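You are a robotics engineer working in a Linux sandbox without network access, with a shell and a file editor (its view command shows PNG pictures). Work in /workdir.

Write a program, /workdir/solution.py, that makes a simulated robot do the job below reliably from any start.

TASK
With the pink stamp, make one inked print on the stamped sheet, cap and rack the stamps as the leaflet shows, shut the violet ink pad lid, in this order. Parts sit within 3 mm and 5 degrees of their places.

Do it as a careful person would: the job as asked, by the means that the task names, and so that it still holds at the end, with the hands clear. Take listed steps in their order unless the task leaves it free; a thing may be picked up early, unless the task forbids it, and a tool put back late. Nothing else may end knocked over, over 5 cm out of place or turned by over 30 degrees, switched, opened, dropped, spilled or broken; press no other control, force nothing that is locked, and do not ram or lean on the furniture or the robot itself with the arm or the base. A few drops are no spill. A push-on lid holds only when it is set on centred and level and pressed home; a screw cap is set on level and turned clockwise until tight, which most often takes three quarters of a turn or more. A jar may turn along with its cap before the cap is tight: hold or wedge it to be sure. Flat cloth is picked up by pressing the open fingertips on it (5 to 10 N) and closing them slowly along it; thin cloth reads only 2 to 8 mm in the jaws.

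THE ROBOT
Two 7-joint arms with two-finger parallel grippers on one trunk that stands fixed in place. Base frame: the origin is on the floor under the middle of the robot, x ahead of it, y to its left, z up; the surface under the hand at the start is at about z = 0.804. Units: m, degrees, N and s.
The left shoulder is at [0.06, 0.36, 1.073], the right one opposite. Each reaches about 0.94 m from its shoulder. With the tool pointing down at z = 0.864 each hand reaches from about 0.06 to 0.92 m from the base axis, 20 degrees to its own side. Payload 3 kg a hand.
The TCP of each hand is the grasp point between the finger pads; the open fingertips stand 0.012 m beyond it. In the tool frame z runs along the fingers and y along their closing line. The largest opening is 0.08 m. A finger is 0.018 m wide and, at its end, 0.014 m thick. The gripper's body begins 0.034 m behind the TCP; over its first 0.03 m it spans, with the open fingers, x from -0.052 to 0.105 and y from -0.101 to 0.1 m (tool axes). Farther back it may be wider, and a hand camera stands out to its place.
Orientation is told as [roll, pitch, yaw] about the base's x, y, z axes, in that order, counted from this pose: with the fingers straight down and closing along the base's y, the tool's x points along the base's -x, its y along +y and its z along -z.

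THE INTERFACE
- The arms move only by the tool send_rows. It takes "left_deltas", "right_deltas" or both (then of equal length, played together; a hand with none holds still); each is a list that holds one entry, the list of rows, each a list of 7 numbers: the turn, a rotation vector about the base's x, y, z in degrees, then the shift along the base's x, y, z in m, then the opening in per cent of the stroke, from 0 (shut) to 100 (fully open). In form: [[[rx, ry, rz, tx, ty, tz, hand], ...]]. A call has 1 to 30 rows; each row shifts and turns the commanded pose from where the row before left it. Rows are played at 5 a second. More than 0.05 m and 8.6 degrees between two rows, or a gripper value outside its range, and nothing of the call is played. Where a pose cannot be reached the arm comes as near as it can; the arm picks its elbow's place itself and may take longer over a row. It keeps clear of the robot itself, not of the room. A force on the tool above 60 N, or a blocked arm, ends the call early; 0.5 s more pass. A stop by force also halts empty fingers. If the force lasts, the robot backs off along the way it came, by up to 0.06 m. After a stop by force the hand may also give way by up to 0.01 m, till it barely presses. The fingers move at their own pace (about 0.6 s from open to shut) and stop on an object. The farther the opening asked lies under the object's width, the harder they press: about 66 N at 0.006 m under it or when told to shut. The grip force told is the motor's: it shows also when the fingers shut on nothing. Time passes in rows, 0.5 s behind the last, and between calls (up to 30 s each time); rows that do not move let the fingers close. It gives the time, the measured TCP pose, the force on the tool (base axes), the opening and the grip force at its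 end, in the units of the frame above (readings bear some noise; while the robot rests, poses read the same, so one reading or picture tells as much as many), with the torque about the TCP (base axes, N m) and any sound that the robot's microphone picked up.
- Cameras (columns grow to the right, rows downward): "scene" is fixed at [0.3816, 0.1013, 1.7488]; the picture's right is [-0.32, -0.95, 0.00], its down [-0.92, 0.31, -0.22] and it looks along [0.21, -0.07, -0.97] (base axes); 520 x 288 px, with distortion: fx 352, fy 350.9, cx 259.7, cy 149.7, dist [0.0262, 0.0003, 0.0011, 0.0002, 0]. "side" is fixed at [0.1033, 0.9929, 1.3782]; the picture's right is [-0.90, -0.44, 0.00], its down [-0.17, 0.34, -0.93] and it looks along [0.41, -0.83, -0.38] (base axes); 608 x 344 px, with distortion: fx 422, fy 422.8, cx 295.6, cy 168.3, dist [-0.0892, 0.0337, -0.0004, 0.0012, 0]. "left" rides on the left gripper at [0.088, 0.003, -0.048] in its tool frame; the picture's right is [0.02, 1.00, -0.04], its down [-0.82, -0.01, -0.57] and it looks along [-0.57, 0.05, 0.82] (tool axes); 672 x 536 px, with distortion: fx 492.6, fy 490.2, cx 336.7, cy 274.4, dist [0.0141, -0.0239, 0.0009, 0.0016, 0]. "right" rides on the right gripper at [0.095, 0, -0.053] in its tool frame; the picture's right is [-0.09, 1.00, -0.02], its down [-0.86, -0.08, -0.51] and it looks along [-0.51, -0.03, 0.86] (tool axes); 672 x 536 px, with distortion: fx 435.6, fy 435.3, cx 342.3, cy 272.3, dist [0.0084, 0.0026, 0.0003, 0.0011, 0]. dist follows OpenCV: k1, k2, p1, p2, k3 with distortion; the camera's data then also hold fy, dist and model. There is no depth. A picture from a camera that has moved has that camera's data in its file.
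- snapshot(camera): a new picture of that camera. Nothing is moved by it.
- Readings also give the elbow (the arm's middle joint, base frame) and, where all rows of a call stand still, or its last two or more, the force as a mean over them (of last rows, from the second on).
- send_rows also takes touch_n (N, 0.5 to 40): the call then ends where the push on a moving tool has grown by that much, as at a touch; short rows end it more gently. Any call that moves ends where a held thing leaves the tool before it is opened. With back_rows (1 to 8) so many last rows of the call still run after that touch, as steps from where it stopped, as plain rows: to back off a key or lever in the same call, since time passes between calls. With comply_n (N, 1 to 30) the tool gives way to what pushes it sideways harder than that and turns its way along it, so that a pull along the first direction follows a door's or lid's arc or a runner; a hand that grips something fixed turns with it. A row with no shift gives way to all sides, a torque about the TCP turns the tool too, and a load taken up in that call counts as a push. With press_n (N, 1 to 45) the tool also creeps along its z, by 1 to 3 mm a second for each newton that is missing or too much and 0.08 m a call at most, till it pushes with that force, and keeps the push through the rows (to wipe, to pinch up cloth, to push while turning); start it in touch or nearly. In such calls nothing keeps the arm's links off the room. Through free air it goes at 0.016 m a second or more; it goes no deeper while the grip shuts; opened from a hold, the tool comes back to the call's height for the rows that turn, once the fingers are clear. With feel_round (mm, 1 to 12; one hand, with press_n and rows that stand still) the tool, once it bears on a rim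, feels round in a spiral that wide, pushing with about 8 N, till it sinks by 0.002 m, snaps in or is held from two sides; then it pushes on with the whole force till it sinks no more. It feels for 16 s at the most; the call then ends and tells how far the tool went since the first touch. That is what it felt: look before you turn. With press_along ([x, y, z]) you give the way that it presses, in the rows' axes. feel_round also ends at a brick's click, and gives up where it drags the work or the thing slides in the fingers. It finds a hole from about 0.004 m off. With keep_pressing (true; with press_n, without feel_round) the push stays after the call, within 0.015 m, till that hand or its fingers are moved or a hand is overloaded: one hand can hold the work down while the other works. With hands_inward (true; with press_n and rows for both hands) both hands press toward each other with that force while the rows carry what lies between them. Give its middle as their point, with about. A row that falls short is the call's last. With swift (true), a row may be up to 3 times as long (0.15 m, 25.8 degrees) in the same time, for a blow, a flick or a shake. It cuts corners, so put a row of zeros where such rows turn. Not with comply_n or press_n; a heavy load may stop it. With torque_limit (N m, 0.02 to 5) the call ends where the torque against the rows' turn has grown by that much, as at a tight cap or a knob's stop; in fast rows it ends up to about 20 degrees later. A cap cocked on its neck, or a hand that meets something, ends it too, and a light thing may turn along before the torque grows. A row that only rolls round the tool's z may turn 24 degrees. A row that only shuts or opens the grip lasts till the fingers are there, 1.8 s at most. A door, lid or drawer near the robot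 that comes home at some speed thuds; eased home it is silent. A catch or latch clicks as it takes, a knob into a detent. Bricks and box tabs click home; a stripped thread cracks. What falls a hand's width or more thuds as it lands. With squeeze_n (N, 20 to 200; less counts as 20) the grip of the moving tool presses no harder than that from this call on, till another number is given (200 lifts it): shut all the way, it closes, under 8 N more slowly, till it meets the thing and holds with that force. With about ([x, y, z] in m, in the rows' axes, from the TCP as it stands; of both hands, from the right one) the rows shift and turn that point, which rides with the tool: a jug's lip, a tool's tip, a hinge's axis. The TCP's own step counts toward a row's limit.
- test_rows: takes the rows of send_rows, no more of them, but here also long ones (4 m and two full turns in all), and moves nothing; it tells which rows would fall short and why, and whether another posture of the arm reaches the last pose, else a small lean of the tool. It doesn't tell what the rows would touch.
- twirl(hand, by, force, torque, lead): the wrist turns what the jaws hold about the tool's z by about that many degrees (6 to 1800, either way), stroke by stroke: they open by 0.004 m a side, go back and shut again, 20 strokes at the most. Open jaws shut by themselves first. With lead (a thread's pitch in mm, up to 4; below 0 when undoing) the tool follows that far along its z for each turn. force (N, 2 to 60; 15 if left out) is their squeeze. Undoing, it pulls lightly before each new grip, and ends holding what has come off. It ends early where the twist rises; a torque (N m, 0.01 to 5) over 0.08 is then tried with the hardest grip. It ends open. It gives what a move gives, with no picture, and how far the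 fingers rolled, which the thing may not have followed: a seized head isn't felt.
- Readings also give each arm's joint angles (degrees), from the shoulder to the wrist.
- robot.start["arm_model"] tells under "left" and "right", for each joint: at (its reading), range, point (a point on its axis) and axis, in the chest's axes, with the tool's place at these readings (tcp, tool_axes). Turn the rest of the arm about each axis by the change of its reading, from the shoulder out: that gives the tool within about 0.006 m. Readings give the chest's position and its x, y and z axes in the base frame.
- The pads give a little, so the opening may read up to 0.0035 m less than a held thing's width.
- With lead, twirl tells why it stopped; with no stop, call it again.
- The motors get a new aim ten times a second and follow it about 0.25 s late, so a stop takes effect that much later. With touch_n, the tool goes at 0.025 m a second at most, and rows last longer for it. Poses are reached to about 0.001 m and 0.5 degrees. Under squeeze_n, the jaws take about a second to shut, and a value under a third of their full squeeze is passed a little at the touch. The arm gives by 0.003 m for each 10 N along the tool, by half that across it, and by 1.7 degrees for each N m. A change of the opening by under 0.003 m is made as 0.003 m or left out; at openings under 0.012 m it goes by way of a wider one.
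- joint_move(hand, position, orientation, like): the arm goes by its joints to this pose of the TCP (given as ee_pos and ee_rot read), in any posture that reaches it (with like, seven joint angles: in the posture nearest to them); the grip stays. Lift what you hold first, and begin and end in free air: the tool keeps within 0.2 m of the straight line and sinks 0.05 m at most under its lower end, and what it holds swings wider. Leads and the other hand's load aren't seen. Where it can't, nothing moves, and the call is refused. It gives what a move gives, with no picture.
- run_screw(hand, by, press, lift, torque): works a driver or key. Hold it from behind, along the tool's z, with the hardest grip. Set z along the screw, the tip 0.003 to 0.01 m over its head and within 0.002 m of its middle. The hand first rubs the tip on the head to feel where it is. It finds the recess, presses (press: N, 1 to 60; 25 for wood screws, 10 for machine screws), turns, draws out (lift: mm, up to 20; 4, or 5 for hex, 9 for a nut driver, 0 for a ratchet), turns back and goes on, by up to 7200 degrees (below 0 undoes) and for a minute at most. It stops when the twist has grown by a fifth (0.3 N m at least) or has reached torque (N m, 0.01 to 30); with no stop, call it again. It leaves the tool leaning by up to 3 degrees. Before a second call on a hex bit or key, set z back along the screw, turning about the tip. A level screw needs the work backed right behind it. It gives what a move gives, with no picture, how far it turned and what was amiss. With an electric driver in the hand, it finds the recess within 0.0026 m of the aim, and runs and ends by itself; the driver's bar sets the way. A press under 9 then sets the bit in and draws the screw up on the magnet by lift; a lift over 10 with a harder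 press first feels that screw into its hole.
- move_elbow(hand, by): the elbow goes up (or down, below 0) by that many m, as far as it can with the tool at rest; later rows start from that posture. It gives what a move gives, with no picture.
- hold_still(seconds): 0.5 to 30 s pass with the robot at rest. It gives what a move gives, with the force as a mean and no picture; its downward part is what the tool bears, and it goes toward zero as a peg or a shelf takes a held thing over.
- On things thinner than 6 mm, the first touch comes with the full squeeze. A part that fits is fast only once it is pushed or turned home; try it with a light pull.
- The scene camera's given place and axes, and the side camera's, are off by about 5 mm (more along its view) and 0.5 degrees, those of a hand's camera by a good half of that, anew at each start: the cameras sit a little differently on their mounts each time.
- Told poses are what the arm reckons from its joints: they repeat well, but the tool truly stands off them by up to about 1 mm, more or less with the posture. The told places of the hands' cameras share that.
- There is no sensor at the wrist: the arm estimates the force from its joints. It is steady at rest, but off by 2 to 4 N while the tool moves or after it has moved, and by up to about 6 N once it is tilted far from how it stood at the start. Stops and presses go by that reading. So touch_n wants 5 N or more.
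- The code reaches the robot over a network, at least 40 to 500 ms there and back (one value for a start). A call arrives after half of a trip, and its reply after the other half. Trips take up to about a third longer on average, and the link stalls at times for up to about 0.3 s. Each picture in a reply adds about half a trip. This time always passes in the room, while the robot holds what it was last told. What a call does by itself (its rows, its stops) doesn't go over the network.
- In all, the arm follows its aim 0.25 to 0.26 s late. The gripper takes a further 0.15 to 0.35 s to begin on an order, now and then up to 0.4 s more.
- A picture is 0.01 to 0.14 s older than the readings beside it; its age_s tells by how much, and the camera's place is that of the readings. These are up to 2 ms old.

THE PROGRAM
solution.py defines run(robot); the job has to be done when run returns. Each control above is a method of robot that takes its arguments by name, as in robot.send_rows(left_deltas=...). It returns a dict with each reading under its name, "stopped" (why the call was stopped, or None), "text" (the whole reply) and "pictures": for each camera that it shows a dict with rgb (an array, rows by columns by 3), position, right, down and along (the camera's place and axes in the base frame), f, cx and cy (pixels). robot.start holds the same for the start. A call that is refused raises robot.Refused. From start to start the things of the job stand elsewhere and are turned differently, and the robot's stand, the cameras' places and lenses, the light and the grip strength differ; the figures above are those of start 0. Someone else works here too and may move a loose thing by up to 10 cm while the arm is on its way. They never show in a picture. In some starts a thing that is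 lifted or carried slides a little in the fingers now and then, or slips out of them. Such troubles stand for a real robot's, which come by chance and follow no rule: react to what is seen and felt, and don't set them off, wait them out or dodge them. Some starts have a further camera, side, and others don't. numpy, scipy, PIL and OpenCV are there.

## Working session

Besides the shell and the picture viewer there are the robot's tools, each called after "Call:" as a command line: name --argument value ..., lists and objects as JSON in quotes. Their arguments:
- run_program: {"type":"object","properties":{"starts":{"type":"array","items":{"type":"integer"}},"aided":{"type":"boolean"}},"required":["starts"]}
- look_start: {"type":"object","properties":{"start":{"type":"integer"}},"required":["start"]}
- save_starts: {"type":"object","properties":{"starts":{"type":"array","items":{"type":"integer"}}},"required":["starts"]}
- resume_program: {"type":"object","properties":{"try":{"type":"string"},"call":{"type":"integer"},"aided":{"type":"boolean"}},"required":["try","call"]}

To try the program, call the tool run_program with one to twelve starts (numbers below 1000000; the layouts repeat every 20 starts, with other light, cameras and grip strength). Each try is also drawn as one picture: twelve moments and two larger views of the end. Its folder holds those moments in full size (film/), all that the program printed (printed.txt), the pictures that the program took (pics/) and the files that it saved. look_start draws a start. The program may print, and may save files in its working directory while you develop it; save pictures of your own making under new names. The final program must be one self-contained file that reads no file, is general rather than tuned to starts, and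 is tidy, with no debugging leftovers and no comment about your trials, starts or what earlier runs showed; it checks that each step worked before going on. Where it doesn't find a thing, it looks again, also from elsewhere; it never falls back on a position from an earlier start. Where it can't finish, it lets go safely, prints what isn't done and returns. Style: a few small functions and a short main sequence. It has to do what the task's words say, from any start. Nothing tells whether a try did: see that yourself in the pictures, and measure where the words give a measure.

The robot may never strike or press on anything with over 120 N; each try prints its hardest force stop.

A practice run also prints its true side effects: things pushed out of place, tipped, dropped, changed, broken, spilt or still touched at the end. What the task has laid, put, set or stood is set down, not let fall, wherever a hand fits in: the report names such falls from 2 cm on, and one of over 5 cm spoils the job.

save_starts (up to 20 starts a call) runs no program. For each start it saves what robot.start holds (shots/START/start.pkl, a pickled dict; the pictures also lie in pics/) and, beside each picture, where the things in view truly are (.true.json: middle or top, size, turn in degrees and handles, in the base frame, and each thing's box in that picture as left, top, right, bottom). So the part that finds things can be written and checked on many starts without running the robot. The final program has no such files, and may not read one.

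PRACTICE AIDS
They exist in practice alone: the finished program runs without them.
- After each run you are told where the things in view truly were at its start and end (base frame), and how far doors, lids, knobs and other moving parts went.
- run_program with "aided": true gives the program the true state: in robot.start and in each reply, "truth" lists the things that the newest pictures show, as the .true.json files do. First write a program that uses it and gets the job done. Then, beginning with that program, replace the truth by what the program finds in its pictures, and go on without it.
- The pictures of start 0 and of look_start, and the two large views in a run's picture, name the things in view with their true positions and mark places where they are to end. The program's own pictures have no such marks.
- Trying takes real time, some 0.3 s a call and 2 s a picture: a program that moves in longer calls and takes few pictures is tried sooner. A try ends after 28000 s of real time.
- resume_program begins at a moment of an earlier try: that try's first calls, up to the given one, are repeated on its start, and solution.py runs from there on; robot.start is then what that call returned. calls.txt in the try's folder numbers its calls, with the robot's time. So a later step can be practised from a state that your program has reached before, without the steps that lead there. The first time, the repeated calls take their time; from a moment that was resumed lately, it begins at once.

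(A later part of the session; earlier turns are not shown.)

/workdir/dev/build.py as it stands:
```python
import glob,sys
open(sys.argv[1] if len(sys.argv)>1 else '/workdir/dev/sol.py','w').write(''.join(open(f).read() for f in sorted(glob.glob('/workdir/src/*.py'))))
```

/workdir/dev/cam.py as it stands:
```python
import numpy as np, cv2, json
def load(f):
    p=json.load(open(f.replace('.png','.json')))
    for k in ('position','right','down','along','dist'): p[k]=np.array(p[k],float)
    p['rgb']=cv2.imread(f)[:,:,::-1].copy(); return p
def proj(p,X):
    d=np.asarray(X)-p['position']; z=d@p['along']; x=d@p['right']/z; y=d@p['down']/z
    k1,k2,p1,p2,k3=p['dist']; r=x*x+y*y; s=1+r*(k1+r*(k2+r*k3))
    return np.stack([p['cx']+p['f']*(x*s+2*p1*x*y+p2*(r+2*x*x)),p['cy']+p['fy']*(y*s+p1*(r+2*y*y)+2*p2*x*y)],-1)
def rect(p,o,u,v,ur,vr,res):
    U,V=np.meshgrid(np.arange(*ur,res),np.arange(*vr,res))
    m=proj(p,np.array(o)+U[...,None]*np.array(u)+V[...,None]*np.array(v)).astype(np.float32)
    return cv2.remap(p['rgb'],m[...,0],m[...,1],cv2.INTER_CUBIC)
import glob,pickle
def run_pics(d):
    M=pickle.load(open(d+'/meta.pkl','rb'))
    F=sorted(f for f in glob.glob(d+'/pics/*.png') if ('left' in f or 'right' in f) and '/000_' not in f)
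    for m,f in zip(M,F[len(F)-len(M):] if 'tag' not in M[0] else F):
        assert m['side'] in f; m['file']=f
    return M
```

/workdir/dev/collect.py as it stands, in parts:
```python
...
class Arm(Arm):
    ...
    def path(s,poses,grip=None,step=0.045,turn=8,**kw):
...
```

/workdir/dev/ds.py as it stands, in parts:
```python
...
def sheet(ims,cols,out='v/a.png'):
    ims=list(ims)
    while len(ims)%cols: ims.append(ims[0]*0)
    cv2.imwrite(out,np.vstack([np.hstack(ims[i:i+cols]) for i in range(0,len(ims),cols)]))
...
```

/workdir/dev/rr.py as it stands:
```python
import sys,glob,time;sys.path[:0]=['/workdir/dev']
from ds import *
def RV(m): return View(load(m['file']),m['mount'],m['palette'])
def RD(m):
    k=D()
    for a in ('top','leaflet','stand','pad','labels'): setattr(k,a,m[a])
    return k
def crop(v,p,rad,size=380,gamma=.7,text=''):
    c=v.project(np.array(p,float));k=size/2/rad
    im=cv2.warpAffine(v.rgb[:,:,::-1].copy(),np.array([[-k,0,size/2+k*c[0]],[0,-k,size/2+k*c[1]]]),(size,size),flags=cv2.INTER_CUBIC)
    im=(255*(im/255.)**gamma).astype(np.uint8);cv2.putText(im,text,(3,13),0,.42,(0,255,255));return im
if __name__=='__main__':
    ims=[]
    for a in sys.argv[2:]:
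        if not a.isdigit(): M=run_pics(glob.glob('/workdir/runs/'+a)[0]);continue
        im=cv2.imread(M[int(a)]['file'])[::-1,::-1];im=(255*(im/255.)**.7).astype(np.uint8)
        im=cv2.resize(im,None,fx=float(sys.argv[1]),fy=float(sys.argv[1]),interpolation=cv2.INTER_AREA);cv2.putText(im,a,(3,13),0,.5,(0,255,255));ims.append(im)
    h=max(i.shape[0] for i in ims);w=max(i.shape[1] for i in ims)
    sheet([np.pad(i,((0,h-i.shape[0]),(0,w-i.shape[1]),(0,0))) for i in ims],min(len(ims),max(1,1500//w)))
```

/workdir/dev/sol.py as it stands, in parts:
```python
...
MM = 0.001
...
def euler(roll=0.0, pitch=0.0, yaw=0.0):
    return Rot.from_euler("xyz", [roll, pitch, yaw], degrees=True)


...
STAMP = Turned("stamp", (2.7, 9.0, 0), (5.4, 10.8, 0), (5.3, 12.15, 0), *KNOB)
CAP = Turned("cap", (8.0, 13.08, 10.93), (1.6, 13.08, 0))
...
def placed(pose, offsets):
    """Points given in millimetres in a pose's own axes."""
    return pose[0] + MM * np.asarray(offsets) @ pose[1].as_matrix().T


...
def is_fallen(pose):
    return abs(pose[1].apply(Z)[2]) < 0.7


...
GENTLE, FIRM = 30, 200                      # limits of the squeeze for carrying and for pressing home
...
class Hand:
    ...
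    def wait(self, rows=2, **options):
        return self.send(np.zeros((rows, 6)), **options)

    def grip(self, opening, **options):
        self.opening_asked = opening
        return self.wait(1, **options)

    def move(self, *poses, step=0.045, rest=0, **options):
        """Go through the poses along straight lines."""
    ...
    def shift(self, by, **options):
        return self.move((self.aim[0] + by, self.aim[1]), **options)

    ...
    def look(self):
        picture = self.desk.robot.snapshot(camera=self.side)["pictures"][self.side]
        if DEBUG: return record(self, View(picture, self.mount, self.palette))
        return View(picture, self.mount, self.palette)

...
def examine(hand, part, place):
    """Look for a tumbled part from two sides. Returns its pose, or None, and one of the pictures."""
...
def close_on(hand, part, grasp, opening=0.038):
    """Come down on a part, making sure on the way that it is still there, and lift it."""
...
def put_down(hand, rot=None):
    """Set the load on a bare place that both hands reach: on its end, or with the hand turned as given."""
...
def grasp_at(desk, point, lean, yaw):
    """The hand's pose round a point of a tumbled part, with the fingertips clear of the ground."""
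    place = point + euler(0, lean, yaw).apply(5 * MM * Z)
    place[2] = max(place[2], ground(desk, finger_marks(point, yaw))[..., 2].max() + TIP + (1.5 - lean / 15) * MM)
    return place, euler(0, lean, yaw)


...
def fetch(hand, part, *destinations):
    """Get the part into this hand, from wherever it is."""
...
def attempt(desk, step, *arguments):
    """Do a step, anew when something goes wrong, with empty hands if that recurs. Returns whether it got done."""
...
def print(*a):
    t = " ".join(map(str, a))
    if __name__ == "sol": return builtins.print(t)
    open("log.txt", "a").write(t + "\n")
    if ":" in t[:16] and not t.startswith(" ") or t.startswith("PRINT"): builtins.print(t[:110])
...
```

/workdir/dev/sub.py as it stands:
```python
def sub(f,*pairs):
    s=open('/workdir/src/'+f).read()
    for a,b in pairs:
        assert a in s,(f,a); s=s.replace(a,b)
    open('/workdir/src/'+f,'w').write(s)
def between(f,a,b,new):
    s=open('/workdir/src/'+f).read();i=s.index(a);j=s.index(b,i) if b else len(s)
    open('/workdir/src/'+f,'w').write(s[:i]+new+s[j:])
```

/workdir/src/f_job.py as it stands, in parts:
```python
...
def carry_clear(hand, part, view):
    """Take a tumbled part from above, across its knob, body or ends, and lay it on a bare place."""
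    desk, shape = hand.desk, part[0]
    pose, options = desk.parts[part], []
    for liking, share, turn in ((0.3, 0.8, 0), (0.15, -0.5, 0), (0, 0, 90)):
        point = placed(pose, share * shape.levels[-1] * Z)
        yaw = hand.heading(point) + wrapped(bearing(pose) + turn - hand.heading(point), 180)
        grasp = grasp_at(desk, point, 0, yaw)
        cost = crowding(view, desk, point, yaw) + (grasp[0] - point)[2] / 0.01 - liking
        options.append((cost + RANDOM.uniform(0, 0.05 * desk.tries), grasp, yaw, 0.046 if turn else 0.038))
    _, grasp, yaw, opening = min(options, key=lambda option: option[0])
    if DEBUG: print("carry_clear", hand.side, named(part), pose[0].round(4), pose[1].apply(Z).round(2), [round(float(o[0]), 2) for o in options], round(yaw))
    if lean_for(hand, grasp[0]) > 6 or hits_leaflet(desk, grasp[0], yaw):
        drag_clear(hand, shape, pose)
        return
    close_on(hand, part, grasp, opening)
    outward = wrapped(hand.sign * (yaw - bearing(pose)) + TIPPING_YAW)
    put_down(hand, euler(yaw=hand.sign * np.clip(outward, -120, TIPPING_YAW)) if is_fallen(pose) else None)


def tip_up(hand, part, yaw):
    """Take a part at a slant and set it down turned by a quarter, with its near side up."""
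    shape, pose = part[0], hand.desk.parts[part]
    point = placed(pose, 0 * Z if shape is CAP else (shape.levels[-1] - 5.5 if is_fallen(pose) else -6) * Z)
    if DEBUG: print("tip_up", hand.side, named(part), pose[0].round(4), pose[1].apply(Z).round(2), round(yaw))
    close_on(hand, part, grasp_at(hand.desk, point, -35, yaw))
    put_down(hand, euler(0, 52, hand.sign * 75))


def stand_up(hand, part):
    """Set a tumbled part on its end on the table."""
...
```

```bash
cd /workdir && grep -n "DROP\|lost what" runs/028_start139/log.txt runs/028_start141/log.txt runs/028_start125/log.txt | cut -c1-150; cat > /tmp/c1.py <<'E'
for h in desk.hands:
    if 0.02 < h.opening < 0.03:
        h.load, h.hold, h.opening_asked = (CAP, "cream"), (np.array([0, 0, -0.009]), euler()), 0
def job(desk):
    part = (STAMP, COL)
    desk.tries = max(desk.tries, 1)
    fetch(right, part)
    put_down(right)
COL = "cream" if any(h.load for h in desk.hands) or desk.reading["time_s"] > 300 else "pink"
attempt(desk, job)
attempt(desk, clear_hands)
E
python dev/resume.py 028_start139 69 /tmp/c1.py
```

```text
runs/028_start139/log.txt:134:DROP: left pink capped stamp [ 0.489 -0.043  0.095]
runs/028_start139/log.txt:135:rack_stamp: the left hand lost what it held
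runs/028_start139/log.txt:181:DROP: left teal stamp [0.6  0.35 0.11]
runs/028_start139/log.txt:182:cap_stamp: the left hand lost what it held
runs/028_start139/log.txt:291:DROP: right cream stamp [0.712 0.066 0.093]
runs/028_start139/log.txt:292:cap_stamp: the right hand lost what it held
runs/028_start141/log.txt:37:DROP: right pink stamp [0.618 0.082 0.069]
runs/028_start141/log.txt:38:make_print: the right hand lost what it held
runs/028_start125/log.txt:40:DROP: right pink stamp [ 0.693 -0.005  0.094]
runs/028_start125/log.txt:41:make_print: the right hand lost what it held
call 365 617.8 s snapshot
```

Call:
resume_program --try "runs/028_start139" --call 365

```text
start 139: the program ran to its end; ended at 979 s after 182 calls; force stops 0; side effects: none; picture: runs/029_start139/film.png
truly, at the start (base frame, m): pink stamp middle [0.683, 0.008, 0.81], turned -77.0 degrees; stamped sheet middle [0.625, -0.279, 0.794], its own corners [[0.557, -0.152, 0.796], [0.499, -0.356, 0.794], [0.696, -0.409, 0.797], [0.75, -0.201, 0.794]], 100% lying open; wooden stamp stand middle [0.781, 0.053, 0.806], turned -117.0 degrees; teal stamp middle [0.722, 0.138, 0.81], turned 60.0 degrees; cream stamp middle [0.712, 0.065, 0.81], turned 84.0 degrees; pink stamp cap middle [0.646, 0.118, 0.799], turned -97.0 degrees; teal stamp cap middle [0.616, 0.064, 0.799], turned -110.0 degrees; cream stamp cap middle [0.673, 0.179, 0.799], turned -101.0 degrees; violet ink pad lid middle [0.734, -0.088, 0.81], turned to 160.1 degrees (shut 0.0, open 178.0); violet ink pad middle [0.677, -0.104, 0.799], turned -74.0 degrees; blank white sheet middle [0.765, 0.38, 0.794], its own corners [[0.711, 0.497, 0.796], [0.673, 0.29, 0.797], [0.818, 0.263, 0.794], [0.856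, 0.47, 0.794]], 100% lying open
truly, at the end (base frame, m): 
truly, parts that move: violet ink pad lid turns from 0 (shut) to 178 (open) degrees: 160.1 at the start, 160.1 to 160.6 on the way, 160.6 at the end; red ink pad lid turns from 0 (shut) to 178 (open) degrees: -0 at the start, -0 to -0 on the way, -0 at the end; desk lamp switch slides from 0 (shut) to 2 (open) mm: -0 at the start, -0 to -0 on the way, -0 at the end
job: cannot find the cream stamp where it was
job: cannot find the cream stamp
job: the left hand lost what it held
```

```bash
cd /workdir && grep -v "^      look" runs/029_start139/log.txt | cut -c1-220 | head -90
```

```text
   seed cream stamp [0.41, 0.3, 0.19, 0.13, 0.12, 0.09]
      tumbled 0 [0.6882 0.0271 0.8104] s 0.64 
   seed cream stamp [0.64, 0.28, 0.25, 0.16, 0.0, 0.0]
      tumbled 1 [0.6886 0.0278 0.8109] s 0.63 
      tumbled 2 [0.6886 0.0278 0.8109] s 0.63 
   seed cream stamp [0.63, 0.26]
      tumbled 3 [0.6885 0.0278 0.8113] s 0.64 
      tumbled 4 [0.6885 0.0278 0.8113] s 0.64 
   seed cream stamp [0.64, 0.0]
carry_clear left the cream stamp [0.6885 0.0278 0.8113] [-0.01  0.   -1.  ] [0.63, 0.4, 2.54] -3
      near 5 [0.6882 0.0277 0.8111] s 0.68 
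       free 0.4 0.56
      load 7 [0.55   0.0121 0.8685] s 0.56 [  1.6   0.7 -14.4] [-0.5  0. ] o22.9
   seed cream stamp []
   seed cream stamp []
job: cannot find the cream stamp where it was
   seed cream stamp [0.35, 0.2, 0.19, 0.17, 0.12, 0.07]
      tumbled 10 [0.4765 0.1548 0.8051] s 0.28 
   seed cream stamp [0.28, 0.27, 0.26, 0.0, 0.0, 0.0]
   seed cream stamp [0.3, 0.18, 0.17, 0.15, 0.13, 0.13]
      tumbled 11 [ 0.4146 -0.1051  0.8065] s 0.28 
   seed cream stamp [0.28, 0.27, 0.24, 0.24, 0.0, 0.0]
   seed cream stamp [0.38, 0.27, 0.21, 0.15, 0.15, 0.06]
      tumbled 12 [0.7573 0.3688 0.8123] s 0.34 
   seed cream stamp [0.34, 0.31, 0.26, 0.0, 0.0, 0.0]
   seed cream stamp [0.24, 0.19, 0.17, 0.16, 0.13, 0.05]
      tumbled 13 [ 0.5117 -0.1712  0.8073] s 0.35 
   seed cream stamp [0.35, 0.34, 0.31, 0.29, 0.0, 0.0]
   seed cream stamp [0.18, 0.16, 0.14, 0.11, 0.11, 0.1]
      tumbled 14 [ 0.2115 -0.0024  0.81  ] s 0.45 
   seed cream stamp [0.45, 0.35, 0.31, 0.3, 0.28, 0.28]
   seed cream stamp [0.15, 0.15, 0.15, 0.13, 0.1, 0.09]
      tumbled 15 [ 0.2743 -0.103   0.8065] s 0.33 
   seed cream stamp [0.33, 0.3, 0.3, 0.28, 0.26, 0.25]
   seed cream stamp [0.5, 0.21, 0.2, 0.17, 0.11, 0.11]
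      tumbled 16 [0.4221 0.5098 0.8069] s 0.36 
   seed cream stamp [0.36, 0.31, 0.31, 0.3, 0.19, 0.0]
   seed cream stamp [0.17, 0.15, 0.14, 0.11, 0.11, 0.11]
      tumbled 17 [ 0.518  -0.1899  0.8104] s 0.47 
   seed cream stamp [0.47, 0.32, 0.31, 0.3, 0.3, 0.29]
   seed cream stamp [0.32, 0.22, 0.19, 0.11, 0.1, 0.09]
      tumbled 18 [0.7376 0.0377 0.8365] s 0.44 
   seed cream stamp [0.44, 0.31, 0.23, 0.22, 0.0, 0.0]
      t 754.4 left [0.5997, 0.3497, 0.9042] 0.0798 [-1.9, -1.3, -1.0] ['heard: thud']
   seed cream stamp [0.33, 0.27, 0.13, 0.12, 0.07, 0.06]
      tumbled 19 [0.7064 0.0154 0.8066] s 0.27 
   seed cream stamp [0.27, 0.22, 0.21, 0.11, 0.0, 0.0]
job: cannot find the cream stamp
   seed cream stamp [0.23, 0.18, 0.17, 0.15, 0.11, 0.05]
      tumbled 20 [ 0.5114 -0.1717  0.807 ] s 0.33 
   seed cream stamp [0.33, 0.32, 0.3, 0.28, 0.0, 0.0]
   seed cream stamp [0.35, 0.25, 0.17, 0.15, 0.13, 0.13]
      tumbled 21 [0.6195 0.4748 0.8055] s 0.49 
   seed cream stamp [0.49, 0.31, 0.29, 0.0, 0.0, 0.0]
      tumbled 22 [0.6195 0.4752 0.8055] s 0.60 
      tumbled 23 [0.6195 0.4752 0.8055] s 0.60 
   seed cream stamp [0.6]
      tumbled 24 [0.6193 0.4752 0.8059] s 0.57 
      tumbled 25 [0.6193 0.4752 0.8059] s 0.57 
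   seed cream stamp [0.57]
carry_clear left the cream stamp [0.6193 0.4752 0.8059] [ 0.19 -0.96 -0.19] [0.23, 0.42, 0.59] -79
      near 26 [0.62   0.4761 0.8059] s 0.61 
      tumbled 28 [ 0.5001 -0.0089  0.805 ] s 0.57 
      tumbled 29 [ 0.5001 -0.0089  0.805 ] s 0.57 
   seed cream stamp [0.57]
tip_up left the cream stamp [ 0.5001 -0.0089  0.805 ] [-0.26 -0.95 -0.17] 75
      near 30 [ 0.4995 -0.0078  0.8051] s 0.66 
      t 845.6 left [0.4963, -0.02, 0.8667] 0.0104 [-1.5, -0.3, -3.3] ['stopped in row 4 (left hand): the held thing left the tool; the commanded pose is now the ']
job: the left hand lost what it held
   seed cream stamp [0.36, 0.23, 0.18, 0.18, 0.15, 0.13]
      tumbled 31 [0.6839 0.0331 0.8074] s 0.52 
   seed cream stamp [0.52, 0.41, 0.29, 0.0, 0.0, 0.0]
      tumbled 32 [0.6872 0.0329 0.805 ] s 0.59 
      tumbled 33 [0.6872 0.0329 0.805 ] s 0.59 
   seed cream stamp [0.59, 0.0]
      tumbled 34 [0.6871 0.0331 0.8057] s 0.55 
      tumbled 35 [0.6871 0.0331 0.8057] s 0.55 
   seed cream stamp [0.55, 0.0]
carry_clear left the cream stamp [0.6871 0.0331 0.8057] [-0.79 -0.59 -0.16] [0.36, 2.8, 0.94] 37
      near 36 [0.6863 0.0326 0.8057] s 0.73 
      tumbled 38 [0.524  0.0014 0.8053] s 0.57 
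      tumbled 39 [0.524  0.0014 0.8053] s 0.57 
   seed cream stamp [0.57]
tip_up left the cream stamp [0.524  0.0014 0.8053] [-0.35 -0.92 -0.18] 69
      near 40 [0.5239 0.003  0.8051] s 0.71 
      tumbled 42 [0.5314 0.0051 0.8093] s 0.83 
      tumbled 43 [0.5314 0.0051 0.8093] s 0.83 
   seed cream stamp [0.83]
   posture left [61.0, 25.7, -60.3, 127.6, 32.7, 44.0, -21.5] 945.7
   -> [-11.7, 13.3, 12.7, 128.9, -4.9, 38.5, 4.7] 948.6
```

View /workdir/runs/029_start139/fits.jpg

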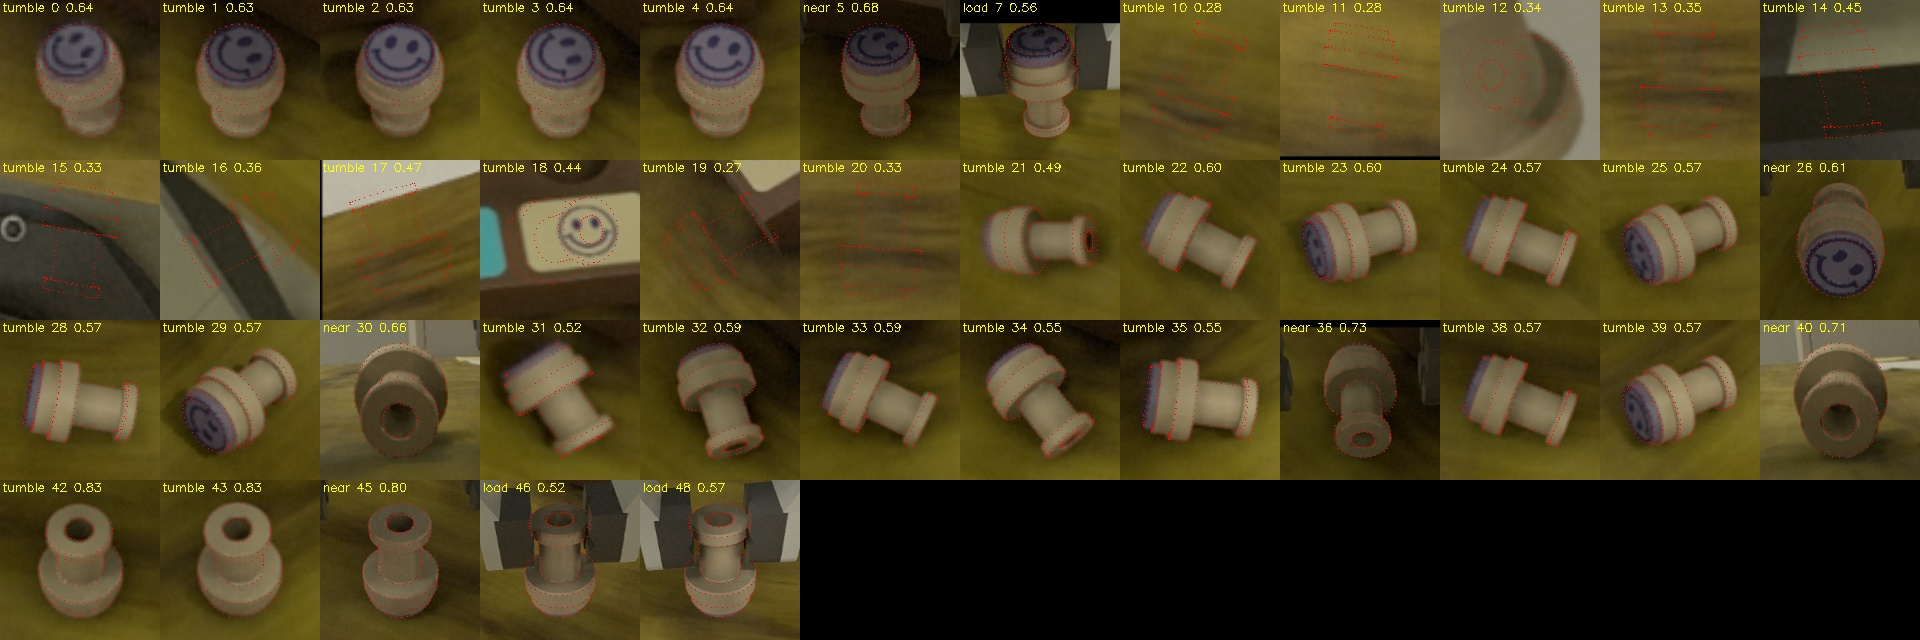

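```bash
cd /workdir && ls runs/029_start139/pics | head -20; sed -n 1,400p runs/029_start139/calls.txt | tail -36 | cut -c1-200; grep -n "look [6789] " runs/029_start139/log.txt
```

```text
411_right.json
411_right.png
413_left.json
413_left.png
414_right.json
414_right.png
418_right.json
418_right.png
421_left.json
421_left.png
424_left.json
424_left.png
426_left.json
426_left.png
428_left.json
428_left.png
432_left.json
432_left.png
437_left.json
437_left.png
365 617.8 s snapshot
366 619.0 s hold_still
367 619.1 s snapshot
368 619.2 s snapshot
369 620.0 s send_rows
370 620.8 s send_rows
371 622.4 s send_rows
372 622.6 s snapshot
373 628.4 s send_rows
374 631.4 s send_rows
375 631.5 s snapshot
376 634.4 s send_rows
377 634.5 s snapshot
378 639.0 s send_rows
379 639.1 s snapshot
380 642.0 s send_rows
381 642.1 s snapshot
382 648.0 s send_rows
383 649.3 s send_rows
384 651.3 s send_rows
385 651.4 s snapshot
386 654.0 s send_rows
387 655.8 s send_rows
388 657.2 s send_rows
389 659.4 s send_rows
390 659.5 s snapshot
391 659.7 s snapshot
392 661.8 s send_rows
393 664.5 s send_rows
394 665.6 s send_rows
395 667.2 s send_rows
396 669.0 s send_rows
397 670.2 s send_rows
398 670.3 s snapshot
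399 673.1 s send_rows
400 673.2 s snapshot
18:      look 6 left t 659.4
19:      look 7 left t 659.4
22:      look 8 left t 670.2
23:      look 9 left t 673.1
```

View /workdir/runs/029_start139/film.png

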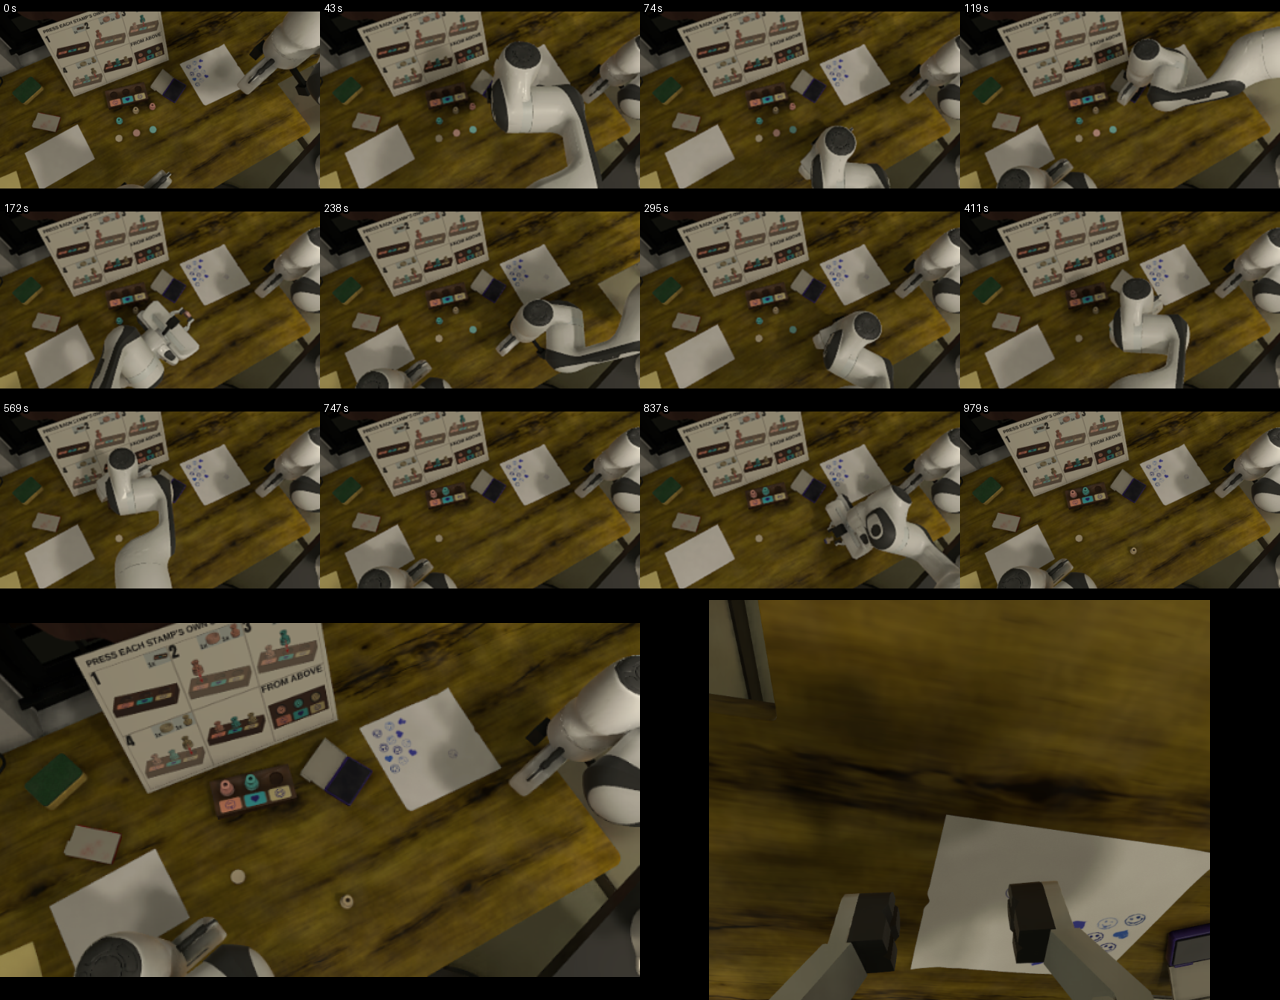

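```bash
cd /workdir && ls runs/029_start139/pics/*.png | tr '\n' ' ' | sed 's#runs/029_start139/pics/##g'; cat dev/cam.py | sed -n '/def run_pics/,/^def /p'; python - <<'E'
import sys;sys.path[:0]=['dev']
from rr import *
F=sorted(glob.glob('runs/029_start139/pics/*.png'))
ims=[]
for f in F[10:24]:
    im=cv2.imread(f)[::-1,::-1];im=(255*(im/255.)**.6).astype(np.uint8);im=cv2.resize(im,None,fx=.44,fy=.44,interpolation=cv2.INTER_AREA);cv2.putText(im,f[-13:],(3,13),0,.5,(0,255,255));ims.append(im)
sheet(ims,5)
E
```

```text
411_right.png 413_left.png 414_right.png 418_right.png 421_left.png 424_left.png 426_left.png 428_left.png 432_left.png 437_left.png 438_left.png 446_left.png 448_left.png 454_left.png 457_right.png 460_left.png 464_right.png 467_left.png 470_right.png 473_left.png 476_right.png 480_left.png 483_right.png 489_right.png 492_left.png 494_left.png 496_left.png 498_left.png 501_left.png 505_left.png 510_left.png 518_left.png 520_left.png 525_left.png 535_left.png 537_left.png 539_left.png 541_left.png 543_left.png 546_left.png 552_left.png 559_left.png 561_left.png 565_left.png 570_left.png 578_left.png 580_left.png 584_right.png 587_right.png 591_right.png 593_right.png 594_right.png def run_pics(d):
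    M=pickle.load(open(d+'/meta.pkl','rb'))
    F=sorted(f for f in glob.glob(d+'/pics/*.png') if ('left' in f or 'right' in f) and '/000_' not in f)
    for m,f in zip(M,F[len(F)-len(M):] if 'tag' not in M[0] else F):
        assert m['side'] in f; m['file']=f
    return M
```

View /workdir/v/a.png

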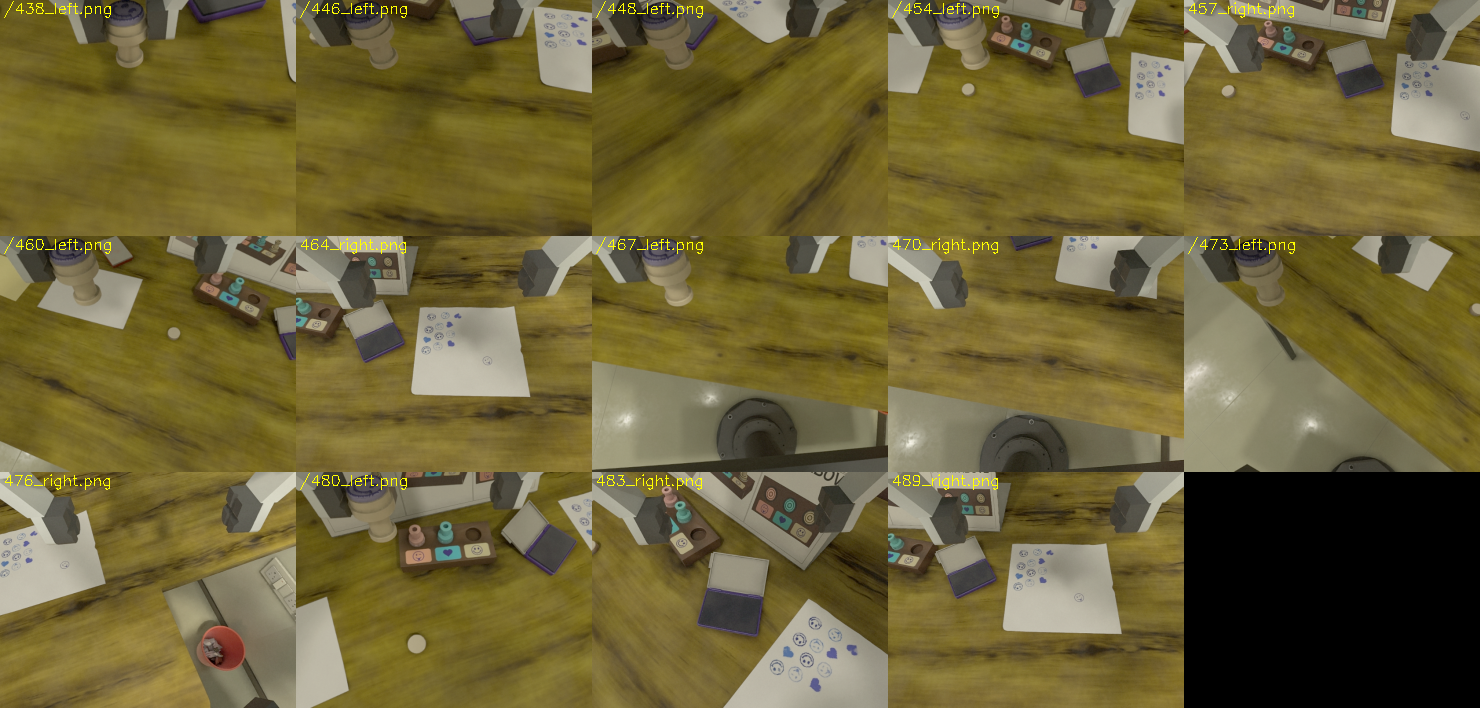

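```bash
cd /workdir && python - <<'E'
import sys;sys.path[:0]=['dev']
from rr import *
ims=[]
for f,x in (('438_left',180),('446_left',60),('467_left',60),('470_right',60),('525_left',180),('570_left',180)):
    im=cv2.imread('runs/029_start139/pics/%s.png'%f)[::-1,::-1][:200,x:x+220];im=(255*(im/255.)**.5).astype(np.uint8);im=cv2.resize(im,None,fx=2.2,fy=2.2,interpolation=cv2.INTER_CUBIC);ims.append(im)
sheet(ims,3)
E
```

```text
(no output)
```

View /workdir/v/a.png

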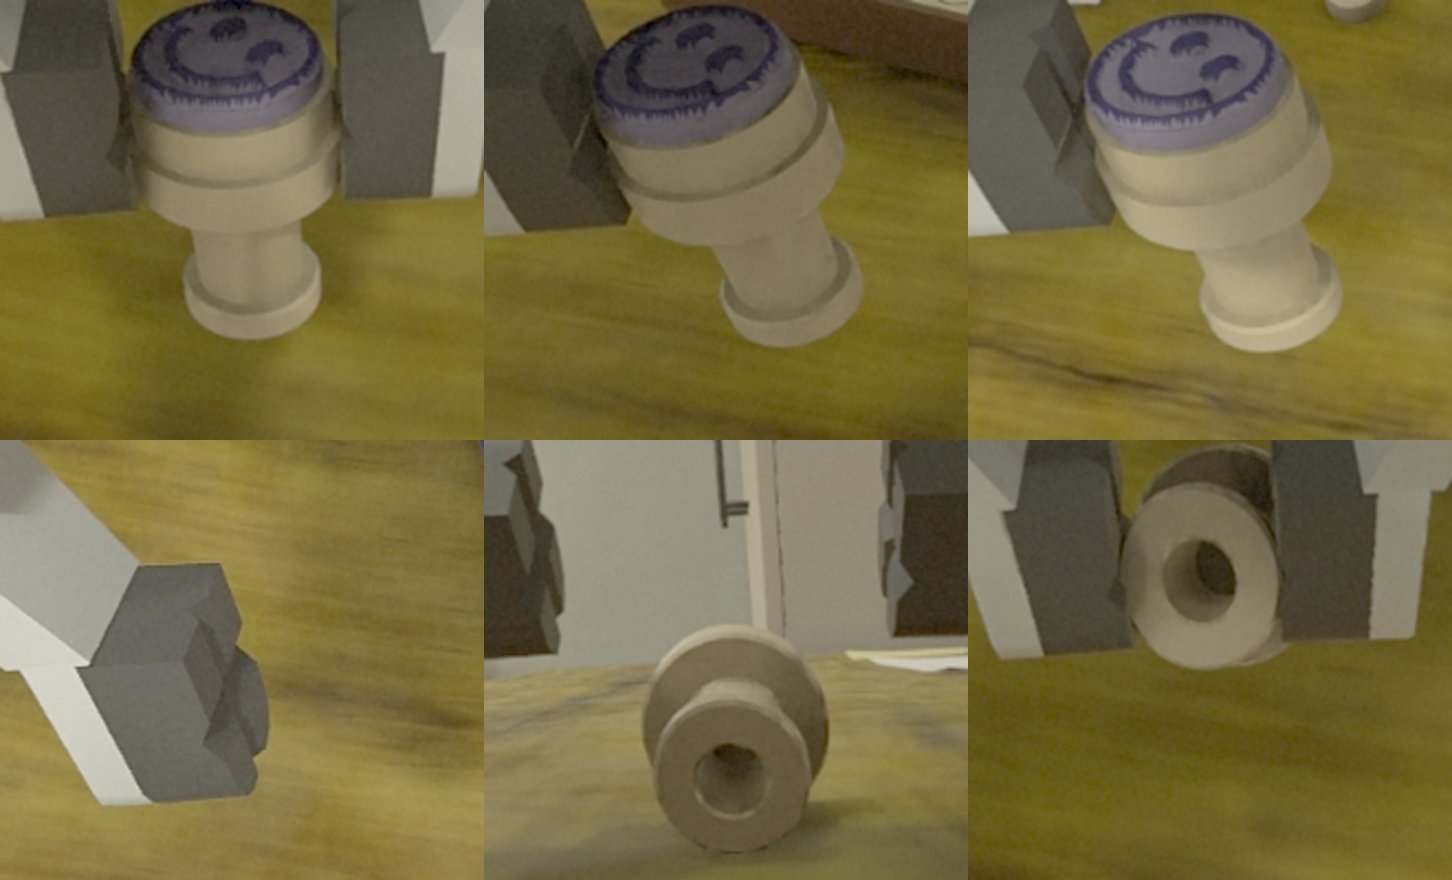

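```bash
cd /workdir && cat > /tmp/c2.py <<'E'
part = (STAMP, "cream")
p = np.array([0.6885, 0.0278, 0.811])
for h in (10, 5, 0, 10, 5, 0, 7.5, 2.5, 13):
    pose, view = examine(left, part, p)
    if pose is None or pose[1].apply(Z)[2] > -0.9:
        print("RESULT: lost before", h); break
    print("RESULT: trying", h)
    desk.parts[part] = pose
    close_on(left, part, (np.r_[pose[0][:2], desk.top + STAMP.half + h * MM], euler()))
    put_down(left)
    p = desk.bare
E
python dev/resume.py 028_start139 69 /tmp/c2.py
```

```text
call 365 617.8 s snapshot
```

Call:
resume_program --try "runs/028_start139" --call 365

```text
start 139: the program ran to its end; ended at 900 s after 173 calls; force stops 0; side effects: none; picture: runs/030_start139/film.png
truly, at the start (base frame, m): pink stamp middle [0.683, 0.008, 0.81], turned -77.0 degrees; stamped sheet middle [0.625, -0.279, 0.794], its own corners [[0.557, -0.152, 0.796], [0.499, -0.356, 0.794], [0.696, -0.409, 0.797], [0.75, -0.201, 0.794]], 100% lying open; wooden stamp stand middle [0.781, 0.053, 0.806], turned -117.0 degrees; teal stamp middle [0.722, 0.138, 0.81], turned 60.0 degrees; cream stamp middle [0.712, 0.065, 0.81], turned 84.0 degrees; pink stamp cap middle [0.646, 0.118, 0.799], turned -97.0 degrees; teal stamp cap middle [0.616, 0.064, 0.799], turned -110.0 degrees; cream stamp cap middle [0.673, 0.179, 0.799], turned -101.0 degrees; violet ink pad lid middle [0.734, -0.088, 0.81], turned to 160.1 degrees (shut 0.0, open 178.0); violet ink pad middle [0.677, -0.104, 0.799], turned -74.0 degrees; blank white sheet middle [0.765, 0.38, 0.794], its own corners [[0.711, 0.497, 0.796], [0.673, 0.29, 0.797], [0.818, 0.263, 0.794], [0.856, 0.47, 0.794]], 100% lying open
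truly, at the end (base frame, m): pink stamp middle [0.814, 0.09, 0.828], turned -62.0 degrees; stamped sheet middle [0.625, -0.279, 0.794], its own corners [[0.557, -0.152, 0.796], [0.499, -0.356, 0.794], [0.696, -0.409, 0.797], [0.75, -0.201, 0.794]], 100% lying open; wooden stamp stand middle [0.782, 0.053, 0.806], turned -117.0 degrees; teal stamp middle [0.793, 0.047, 0.828], turned 154.0 degrees; cream stamp middle [0.511, -0.011, 0.81], turned -146.0 degrees; cream stamp cap middle [0.673, 0.179, 0.799], turned -101.0 degrees; violet ink pad lid middle [0.734, -0.087, 0.809], turned to 160.6 degrees (shut 0.0, open 178.0); violet ink pad middle [0.678, -0.104, 0.799], turned -74.0 degrees; stamp stand leaflet middle [0.943, -0.013, 0.923], turned -108.0 degrees
truly, parts that move: violet ink pad lid turns from 0 (shut) to 178 (open) degrees: 160.1 at the start, 160.1 to 160.6 on the way, 160.6 at the end; red ink pad lid turns from 0 (shut) to 178 (open) degrees: -0 at the start, -0 to -0 on the way, -0 at the end
RESULT: trying 10
RESULT: trying 5
RESULT: trying 0
RESULT: trying 10
RESULT: trying 5
RESULT: trying 0
RESULT: trying 7.5
RESULT: trying 2.5
RESULT: trying 13
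```

```bash
cd /workdir && cat > /tmp/e3.py <<'E'
import sys;sys.path[:0]=['dev']
from sub import *
sub('f_job.py',('''    point = placed(pose, 0 * Z if shape is CAP else (shape.levels[-1] - 5.5 if is_fallen(pose) else -6) * Z)
''','''    point = placed(pose, min(0, 13 - shape.levels[-1]) * Z)
'''),('(0.15, -0.5, 0)','(0.15, -0.3, 0)'))
E
python /tmp/e3.py; cat > /tmp/c2.py <<'E'
part = (STAMP, "cream")
desk.parts[part] = np.array([0.6885, 0.0278, 0.811]), euler(180)
for hand in (left, right, left, right):
    stand_up(hand, part)
    print("RESULT: stands", desk.reading["time_s"])
    tip_up(hand, part, hand.sign * 65)
E
python dev/resume.py 028_start139 69 /tmp/c2.py
```

```text
call 365 617.8 s snapshot
```

Call:
resume_program --try "runs/028_start139" --call 365

```text
start 139: the program crashed; ended at 678 s after 35 calls; force stops 0; side effects: none; picture: runs/031_start139/film.png
truly, at the start (base frame, m): pink stamp middle [0.683, 0.008, 0.81], turned -77.0 degrees; stamped sheet middle [0.625, -0.279, 0.794], its own corners [[0.557, -0.152, 0.796], [0.499, -0.356, 0.794], [0.696, -0.409, 0.797], [0.75, -0.201, 0.794]], 100% lying open; wooden stamp stand middle [0.781, 0.053, 0.806], turned -117.0 degrees; teal stamp middle [0.722, 0.138, 0.81], turned 60.0 degrees; cream stamp middle [0.712, 0.065, 0.81], turned 84.0 degrees; pink stamp cap middle [0.646, 0.118, 0.799], turned -97.0 degrees; teal stamp cap middle [0.616, 0.064, 0.799], turned -110.0 degrees; cream stamp cap middle [0.673, 0.179, 0.799], turned -101.0 degrees; violet ink pad lid middle [0.734, -0.088, 0.81], turned to 160.1 degrees (shut 0.0, open 178.0); violet ink pad middle [0.677, -0.104, 0.799], turned -74.0 degrees; blank white sheet middle [0.765, 0.38,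 0.794], its own corners [[0.711, 0.497, 0.796], [0.673, 0.29, 0.797], [0.818, 0.263, 0.794], [0.856, 0.47, 0.794]], 100% lying open
truly, at the end (base frame, m): pink stamp middle [0.814, 0.09, 0.828], turned -62.0 degrees; stamped sheet middle [0.625, -0.279, 0.794], its own corners [[0.557, -0.152, 0.796], [0.499, -0.356, 0.794], [0.696, -0.409, 0.797], [0.75, -0.201, 0.794]], 100% lying open; wooden stamp stand middle [0.782, 0.053, 0.806], turned -117.0 degrees; teal stamp middle [0.793, 0.047, 0.828], turned 154.0 degrees; cream stamp middle [0.418, -0.048, 0.805], turned -78.0 degrees; pink stamp cap middle [0.814, 0.09, 0.814], turned 10.0 degrees; teal stamp cap middle [0.793, 0.047, 0.814], turned -155.0 degrees; cream stamp cap middle [0.673, 0.179, 0.799], turned -101.0 degrees; violet ink pad lid middle [0.734, -0.087, 0.809], turned to 160.6 degrees (shut 0.0, open 178.0); violet ink pad middle [0.678, -0.104, 0.799], turned -74.0 degrees; stamp stand leaflet middle [0.943, -0.013, 0.923], turned -108.0 degrees
truly, parts that move: violet ink pad lid turns from 0 (shut) to 178 (open) degrees: 160.1 at the start, 160.1 to 160.6 on the way, 160.6 at the end; red ink pad lid turns from 0 (shut) to 178 (open) degrees: -0 at the start, -0 to -0 on the way, -0 at the end
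Traceback (most recent call last):
  File "solution.py", line 1517, in run
    stand_up(hand, part)
    ~~~~~~~~^^^^^^^^^^^^
  File "solution.py", line 1054, in stand_up
    tip_up(hand, part, yaw)
    ~~~~~~^^^^^^^^^^^^^^^^^
  File "solution.py", line 1040, in tip_up
    put_down(hand, euler(0, 52, hand.sign * 75))
    ~~~~~~~~^^^^^^^^^^^^^^^^^^^^^^^^^^^^^^^^^^^^
  File "solution.py", line 988, in put_down
    desk.bare = find_bare(hand.look_at(near, 0.17, 10), desk, near)
                          ~~~~~~~~~~~~^^^^^^^^^^^^^^^^
  File "solution.py", line 760, in look_at
    self.travel((np.r_[place[:2], self.desk.top] - rot.apply(self.eye + distance * self.gaze), rot), 0.02)
    ~~~~~~~~~~~^^^^^^^^^^^^^^^^^^^^^^^^^^^^^^^^^^^^^^^^^^^^^^^^^^^^^^^^^^^^^^^^^^^^^^^^^^^^^^^^^^^^^^^^^^^
  File "solution.py", line 751, in travel
    self.reach(self.over(self.aim), self.over(pose), pose, within=within)
    ~~~~~~~~~~^^^^^^^^^^^^^^^^^^^^^^^^^^^^^^^^^^^^^^^^^^^^^^^^^^^^^^^^^^^
  File "solution.py", line 706, in reach
    self.move(*poses, rest=2)
    ~~~~~~~~~^^^^^^^^^^^^^^^^
  File "solution.py", line 694, in move
    reply = self.send(steps[first:first + 30], **options)
  File "solution.py", line 672, in send
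    raise Trouble(f"the {hand.side} hand lost what it held")
<run_path>.Trouble: the left hand lost what it held
```

```bash
cd /workdir && grep -v "^      look" runs/031_start139/log.txt | cut -c1-220 | tail; tail -8 runs/031_start139/calls.txt; grep -h "left the tool" runs/02*/log.txt | cut -c1-120;  python dev/rr.py 0.7 031_start139 7
```

```text
carry_clear left the cream stamp [0.6886 0.0279 0.811 ] [-0.01  0.01 -1.  ] [0.77, 0.51, 2.52] -39
      near 2 [0.6892 0.0281 0.8108] s 0.67 
       free 0.7 0.56
      load 4 [0.5512 0.0126 0.8723] s 0.56 [  1.3   1.  -10.7] [-0.7 -0. ] o22.9
      tumbled 5 [ 5.134e-01 -6.000e-04  8.103e-01] s 0.64 
      tumbled 6 [ 5.134e-01 -6.000e-04  8.103e-01] s 0.64 
   seed cream stamp [0.64]
tip_up left the cream stamp [ 5.134e-01 -6.000e-04  8.103e-01] [-0.01  0.02 -1.  ] 65
      near 7 [5.136e-01 6.000e-04 8.095e-01] s 0.59 
      t 677.5 left [0.5277, 0.0034, 0.8735] 0.0064 [-0.3, -0.8, -2.6] ['stopped in row 5 (left hand): the held thing left the tool; the commanded pose is now the ']
393 666.7 s send_rows
394 667.9 s send_rows
395 669.9 s send_rows
396 670.0 s snapshot
397 672.6 s send_rows
398 674.2 s send_rows
399 675.8 s send_rows
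400 677.5 s send_rows
      t 320.4 right [0.5186, -0.0958, 0.962] 0.011 [0.0, -1.7, 0.1] ['heard: thud', 'stopped in row 25 (right hand): the
cap_stamp: the right arm was stopped: stopped in row 25 (right hand): the held thing left the tool; the commanded pose i
      t 409.7 right [0.4708, -0.0054, 0.8771] 0.0029 [0.0, -0.1, 2.4] ['stopped in row 10 (right hand): the held thing l
      t 111.5 right [0.5977, -0.139, 0.8909] 0.0 [0.9, 1.1, -0.5] ['stopped in row 2 (right hand): the held thing left t
      t 581.1 right [0.4558, -0.0022, 0.9095] 0.0 [2.4, -0.5, -0.7] ['stopped in row 10 (right hand): the held thing lef
      t 620.2 left [0.4616, -0.0157, 0.886] 0.0024 [-1.9, -0.6, 0.5] ['stopped in row 6 (left hand): the held thing left
      t 116.1 right [0.6376, -0.0569, 0.8566] 0.0036 [-0.7, 0.0, -0.1] ['stopped in row 2 (right hand): the held thing l
      t 460.6 left [0.6468, 0.211, 0.8816] 0.0044 [0.6, 0.7, 0.0] ['stopped in row 5 (left hand): the held thing left th
      t 687.6 left [0.472, -0.0545, 0.8934] 0.0104 [-0.2, 0.1, 0.7] ['stopped in row 13 (left hand): the held thing left
      t 797.9 right [0.5002, 0.0096, 0.8872] 0.0044 [0.2, 0.7, -1.9] ['stopped in row 12 (right hand): the held thing le
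      t 845.6 left [0.4963, -0.02, 0.8667] 0.0104 [-1.5, -0.3, -3.3] ['stopped in row 4 (left hand): the held thing left
```

View /workdir/v/a.png

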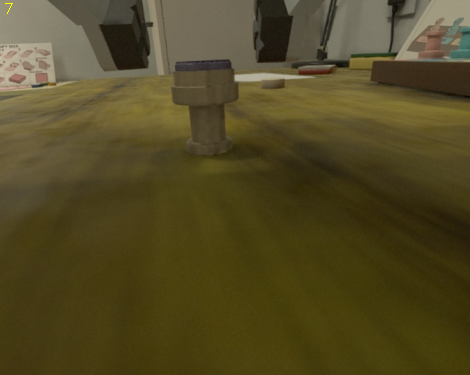

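```bash
cd /workdir && cat > /tmp/c2.py <<'E'
part = (STAMP, "cream")
hand = left
hand.opening_asked = 0.038
pose = np.array([0.5136, 0.0006, 0.8095]), euler(180)
point = placed(pose, -2.9 * Z)
g = grasp_at(desk, point, -35, 65)
hand.move((g[0] + 0.015 * Z, g[1]), g, step=3 * MM, rest=1, touch_n=9)
hand.look()
def rec(t):
    hand.look(); print("R:", t, desk.reading["time_s"], hand.opening, desk.reading["left_gripper_force"], hand.force)
hand.grip(0, squeeze_n=GENTLE); rec("shut")
hand.wait(5); rec("wait")
hand.shift(0.02 * Z, step=0.015); rec("up")
hand.wait(10); rec("wait")
hand.shift(0.03 * Z, step=0.015); rec("up")
for k in range(5):
    hand.move((hand.aim[0], euler(0, -35 + 9 * (k + 1), 65 - 13 * (k + 1)))); rec("turn")
E
python dev/resume.py 031_start139 7 /tmp/c2.py
```

```text
call 25 46.4 s snapshot
```

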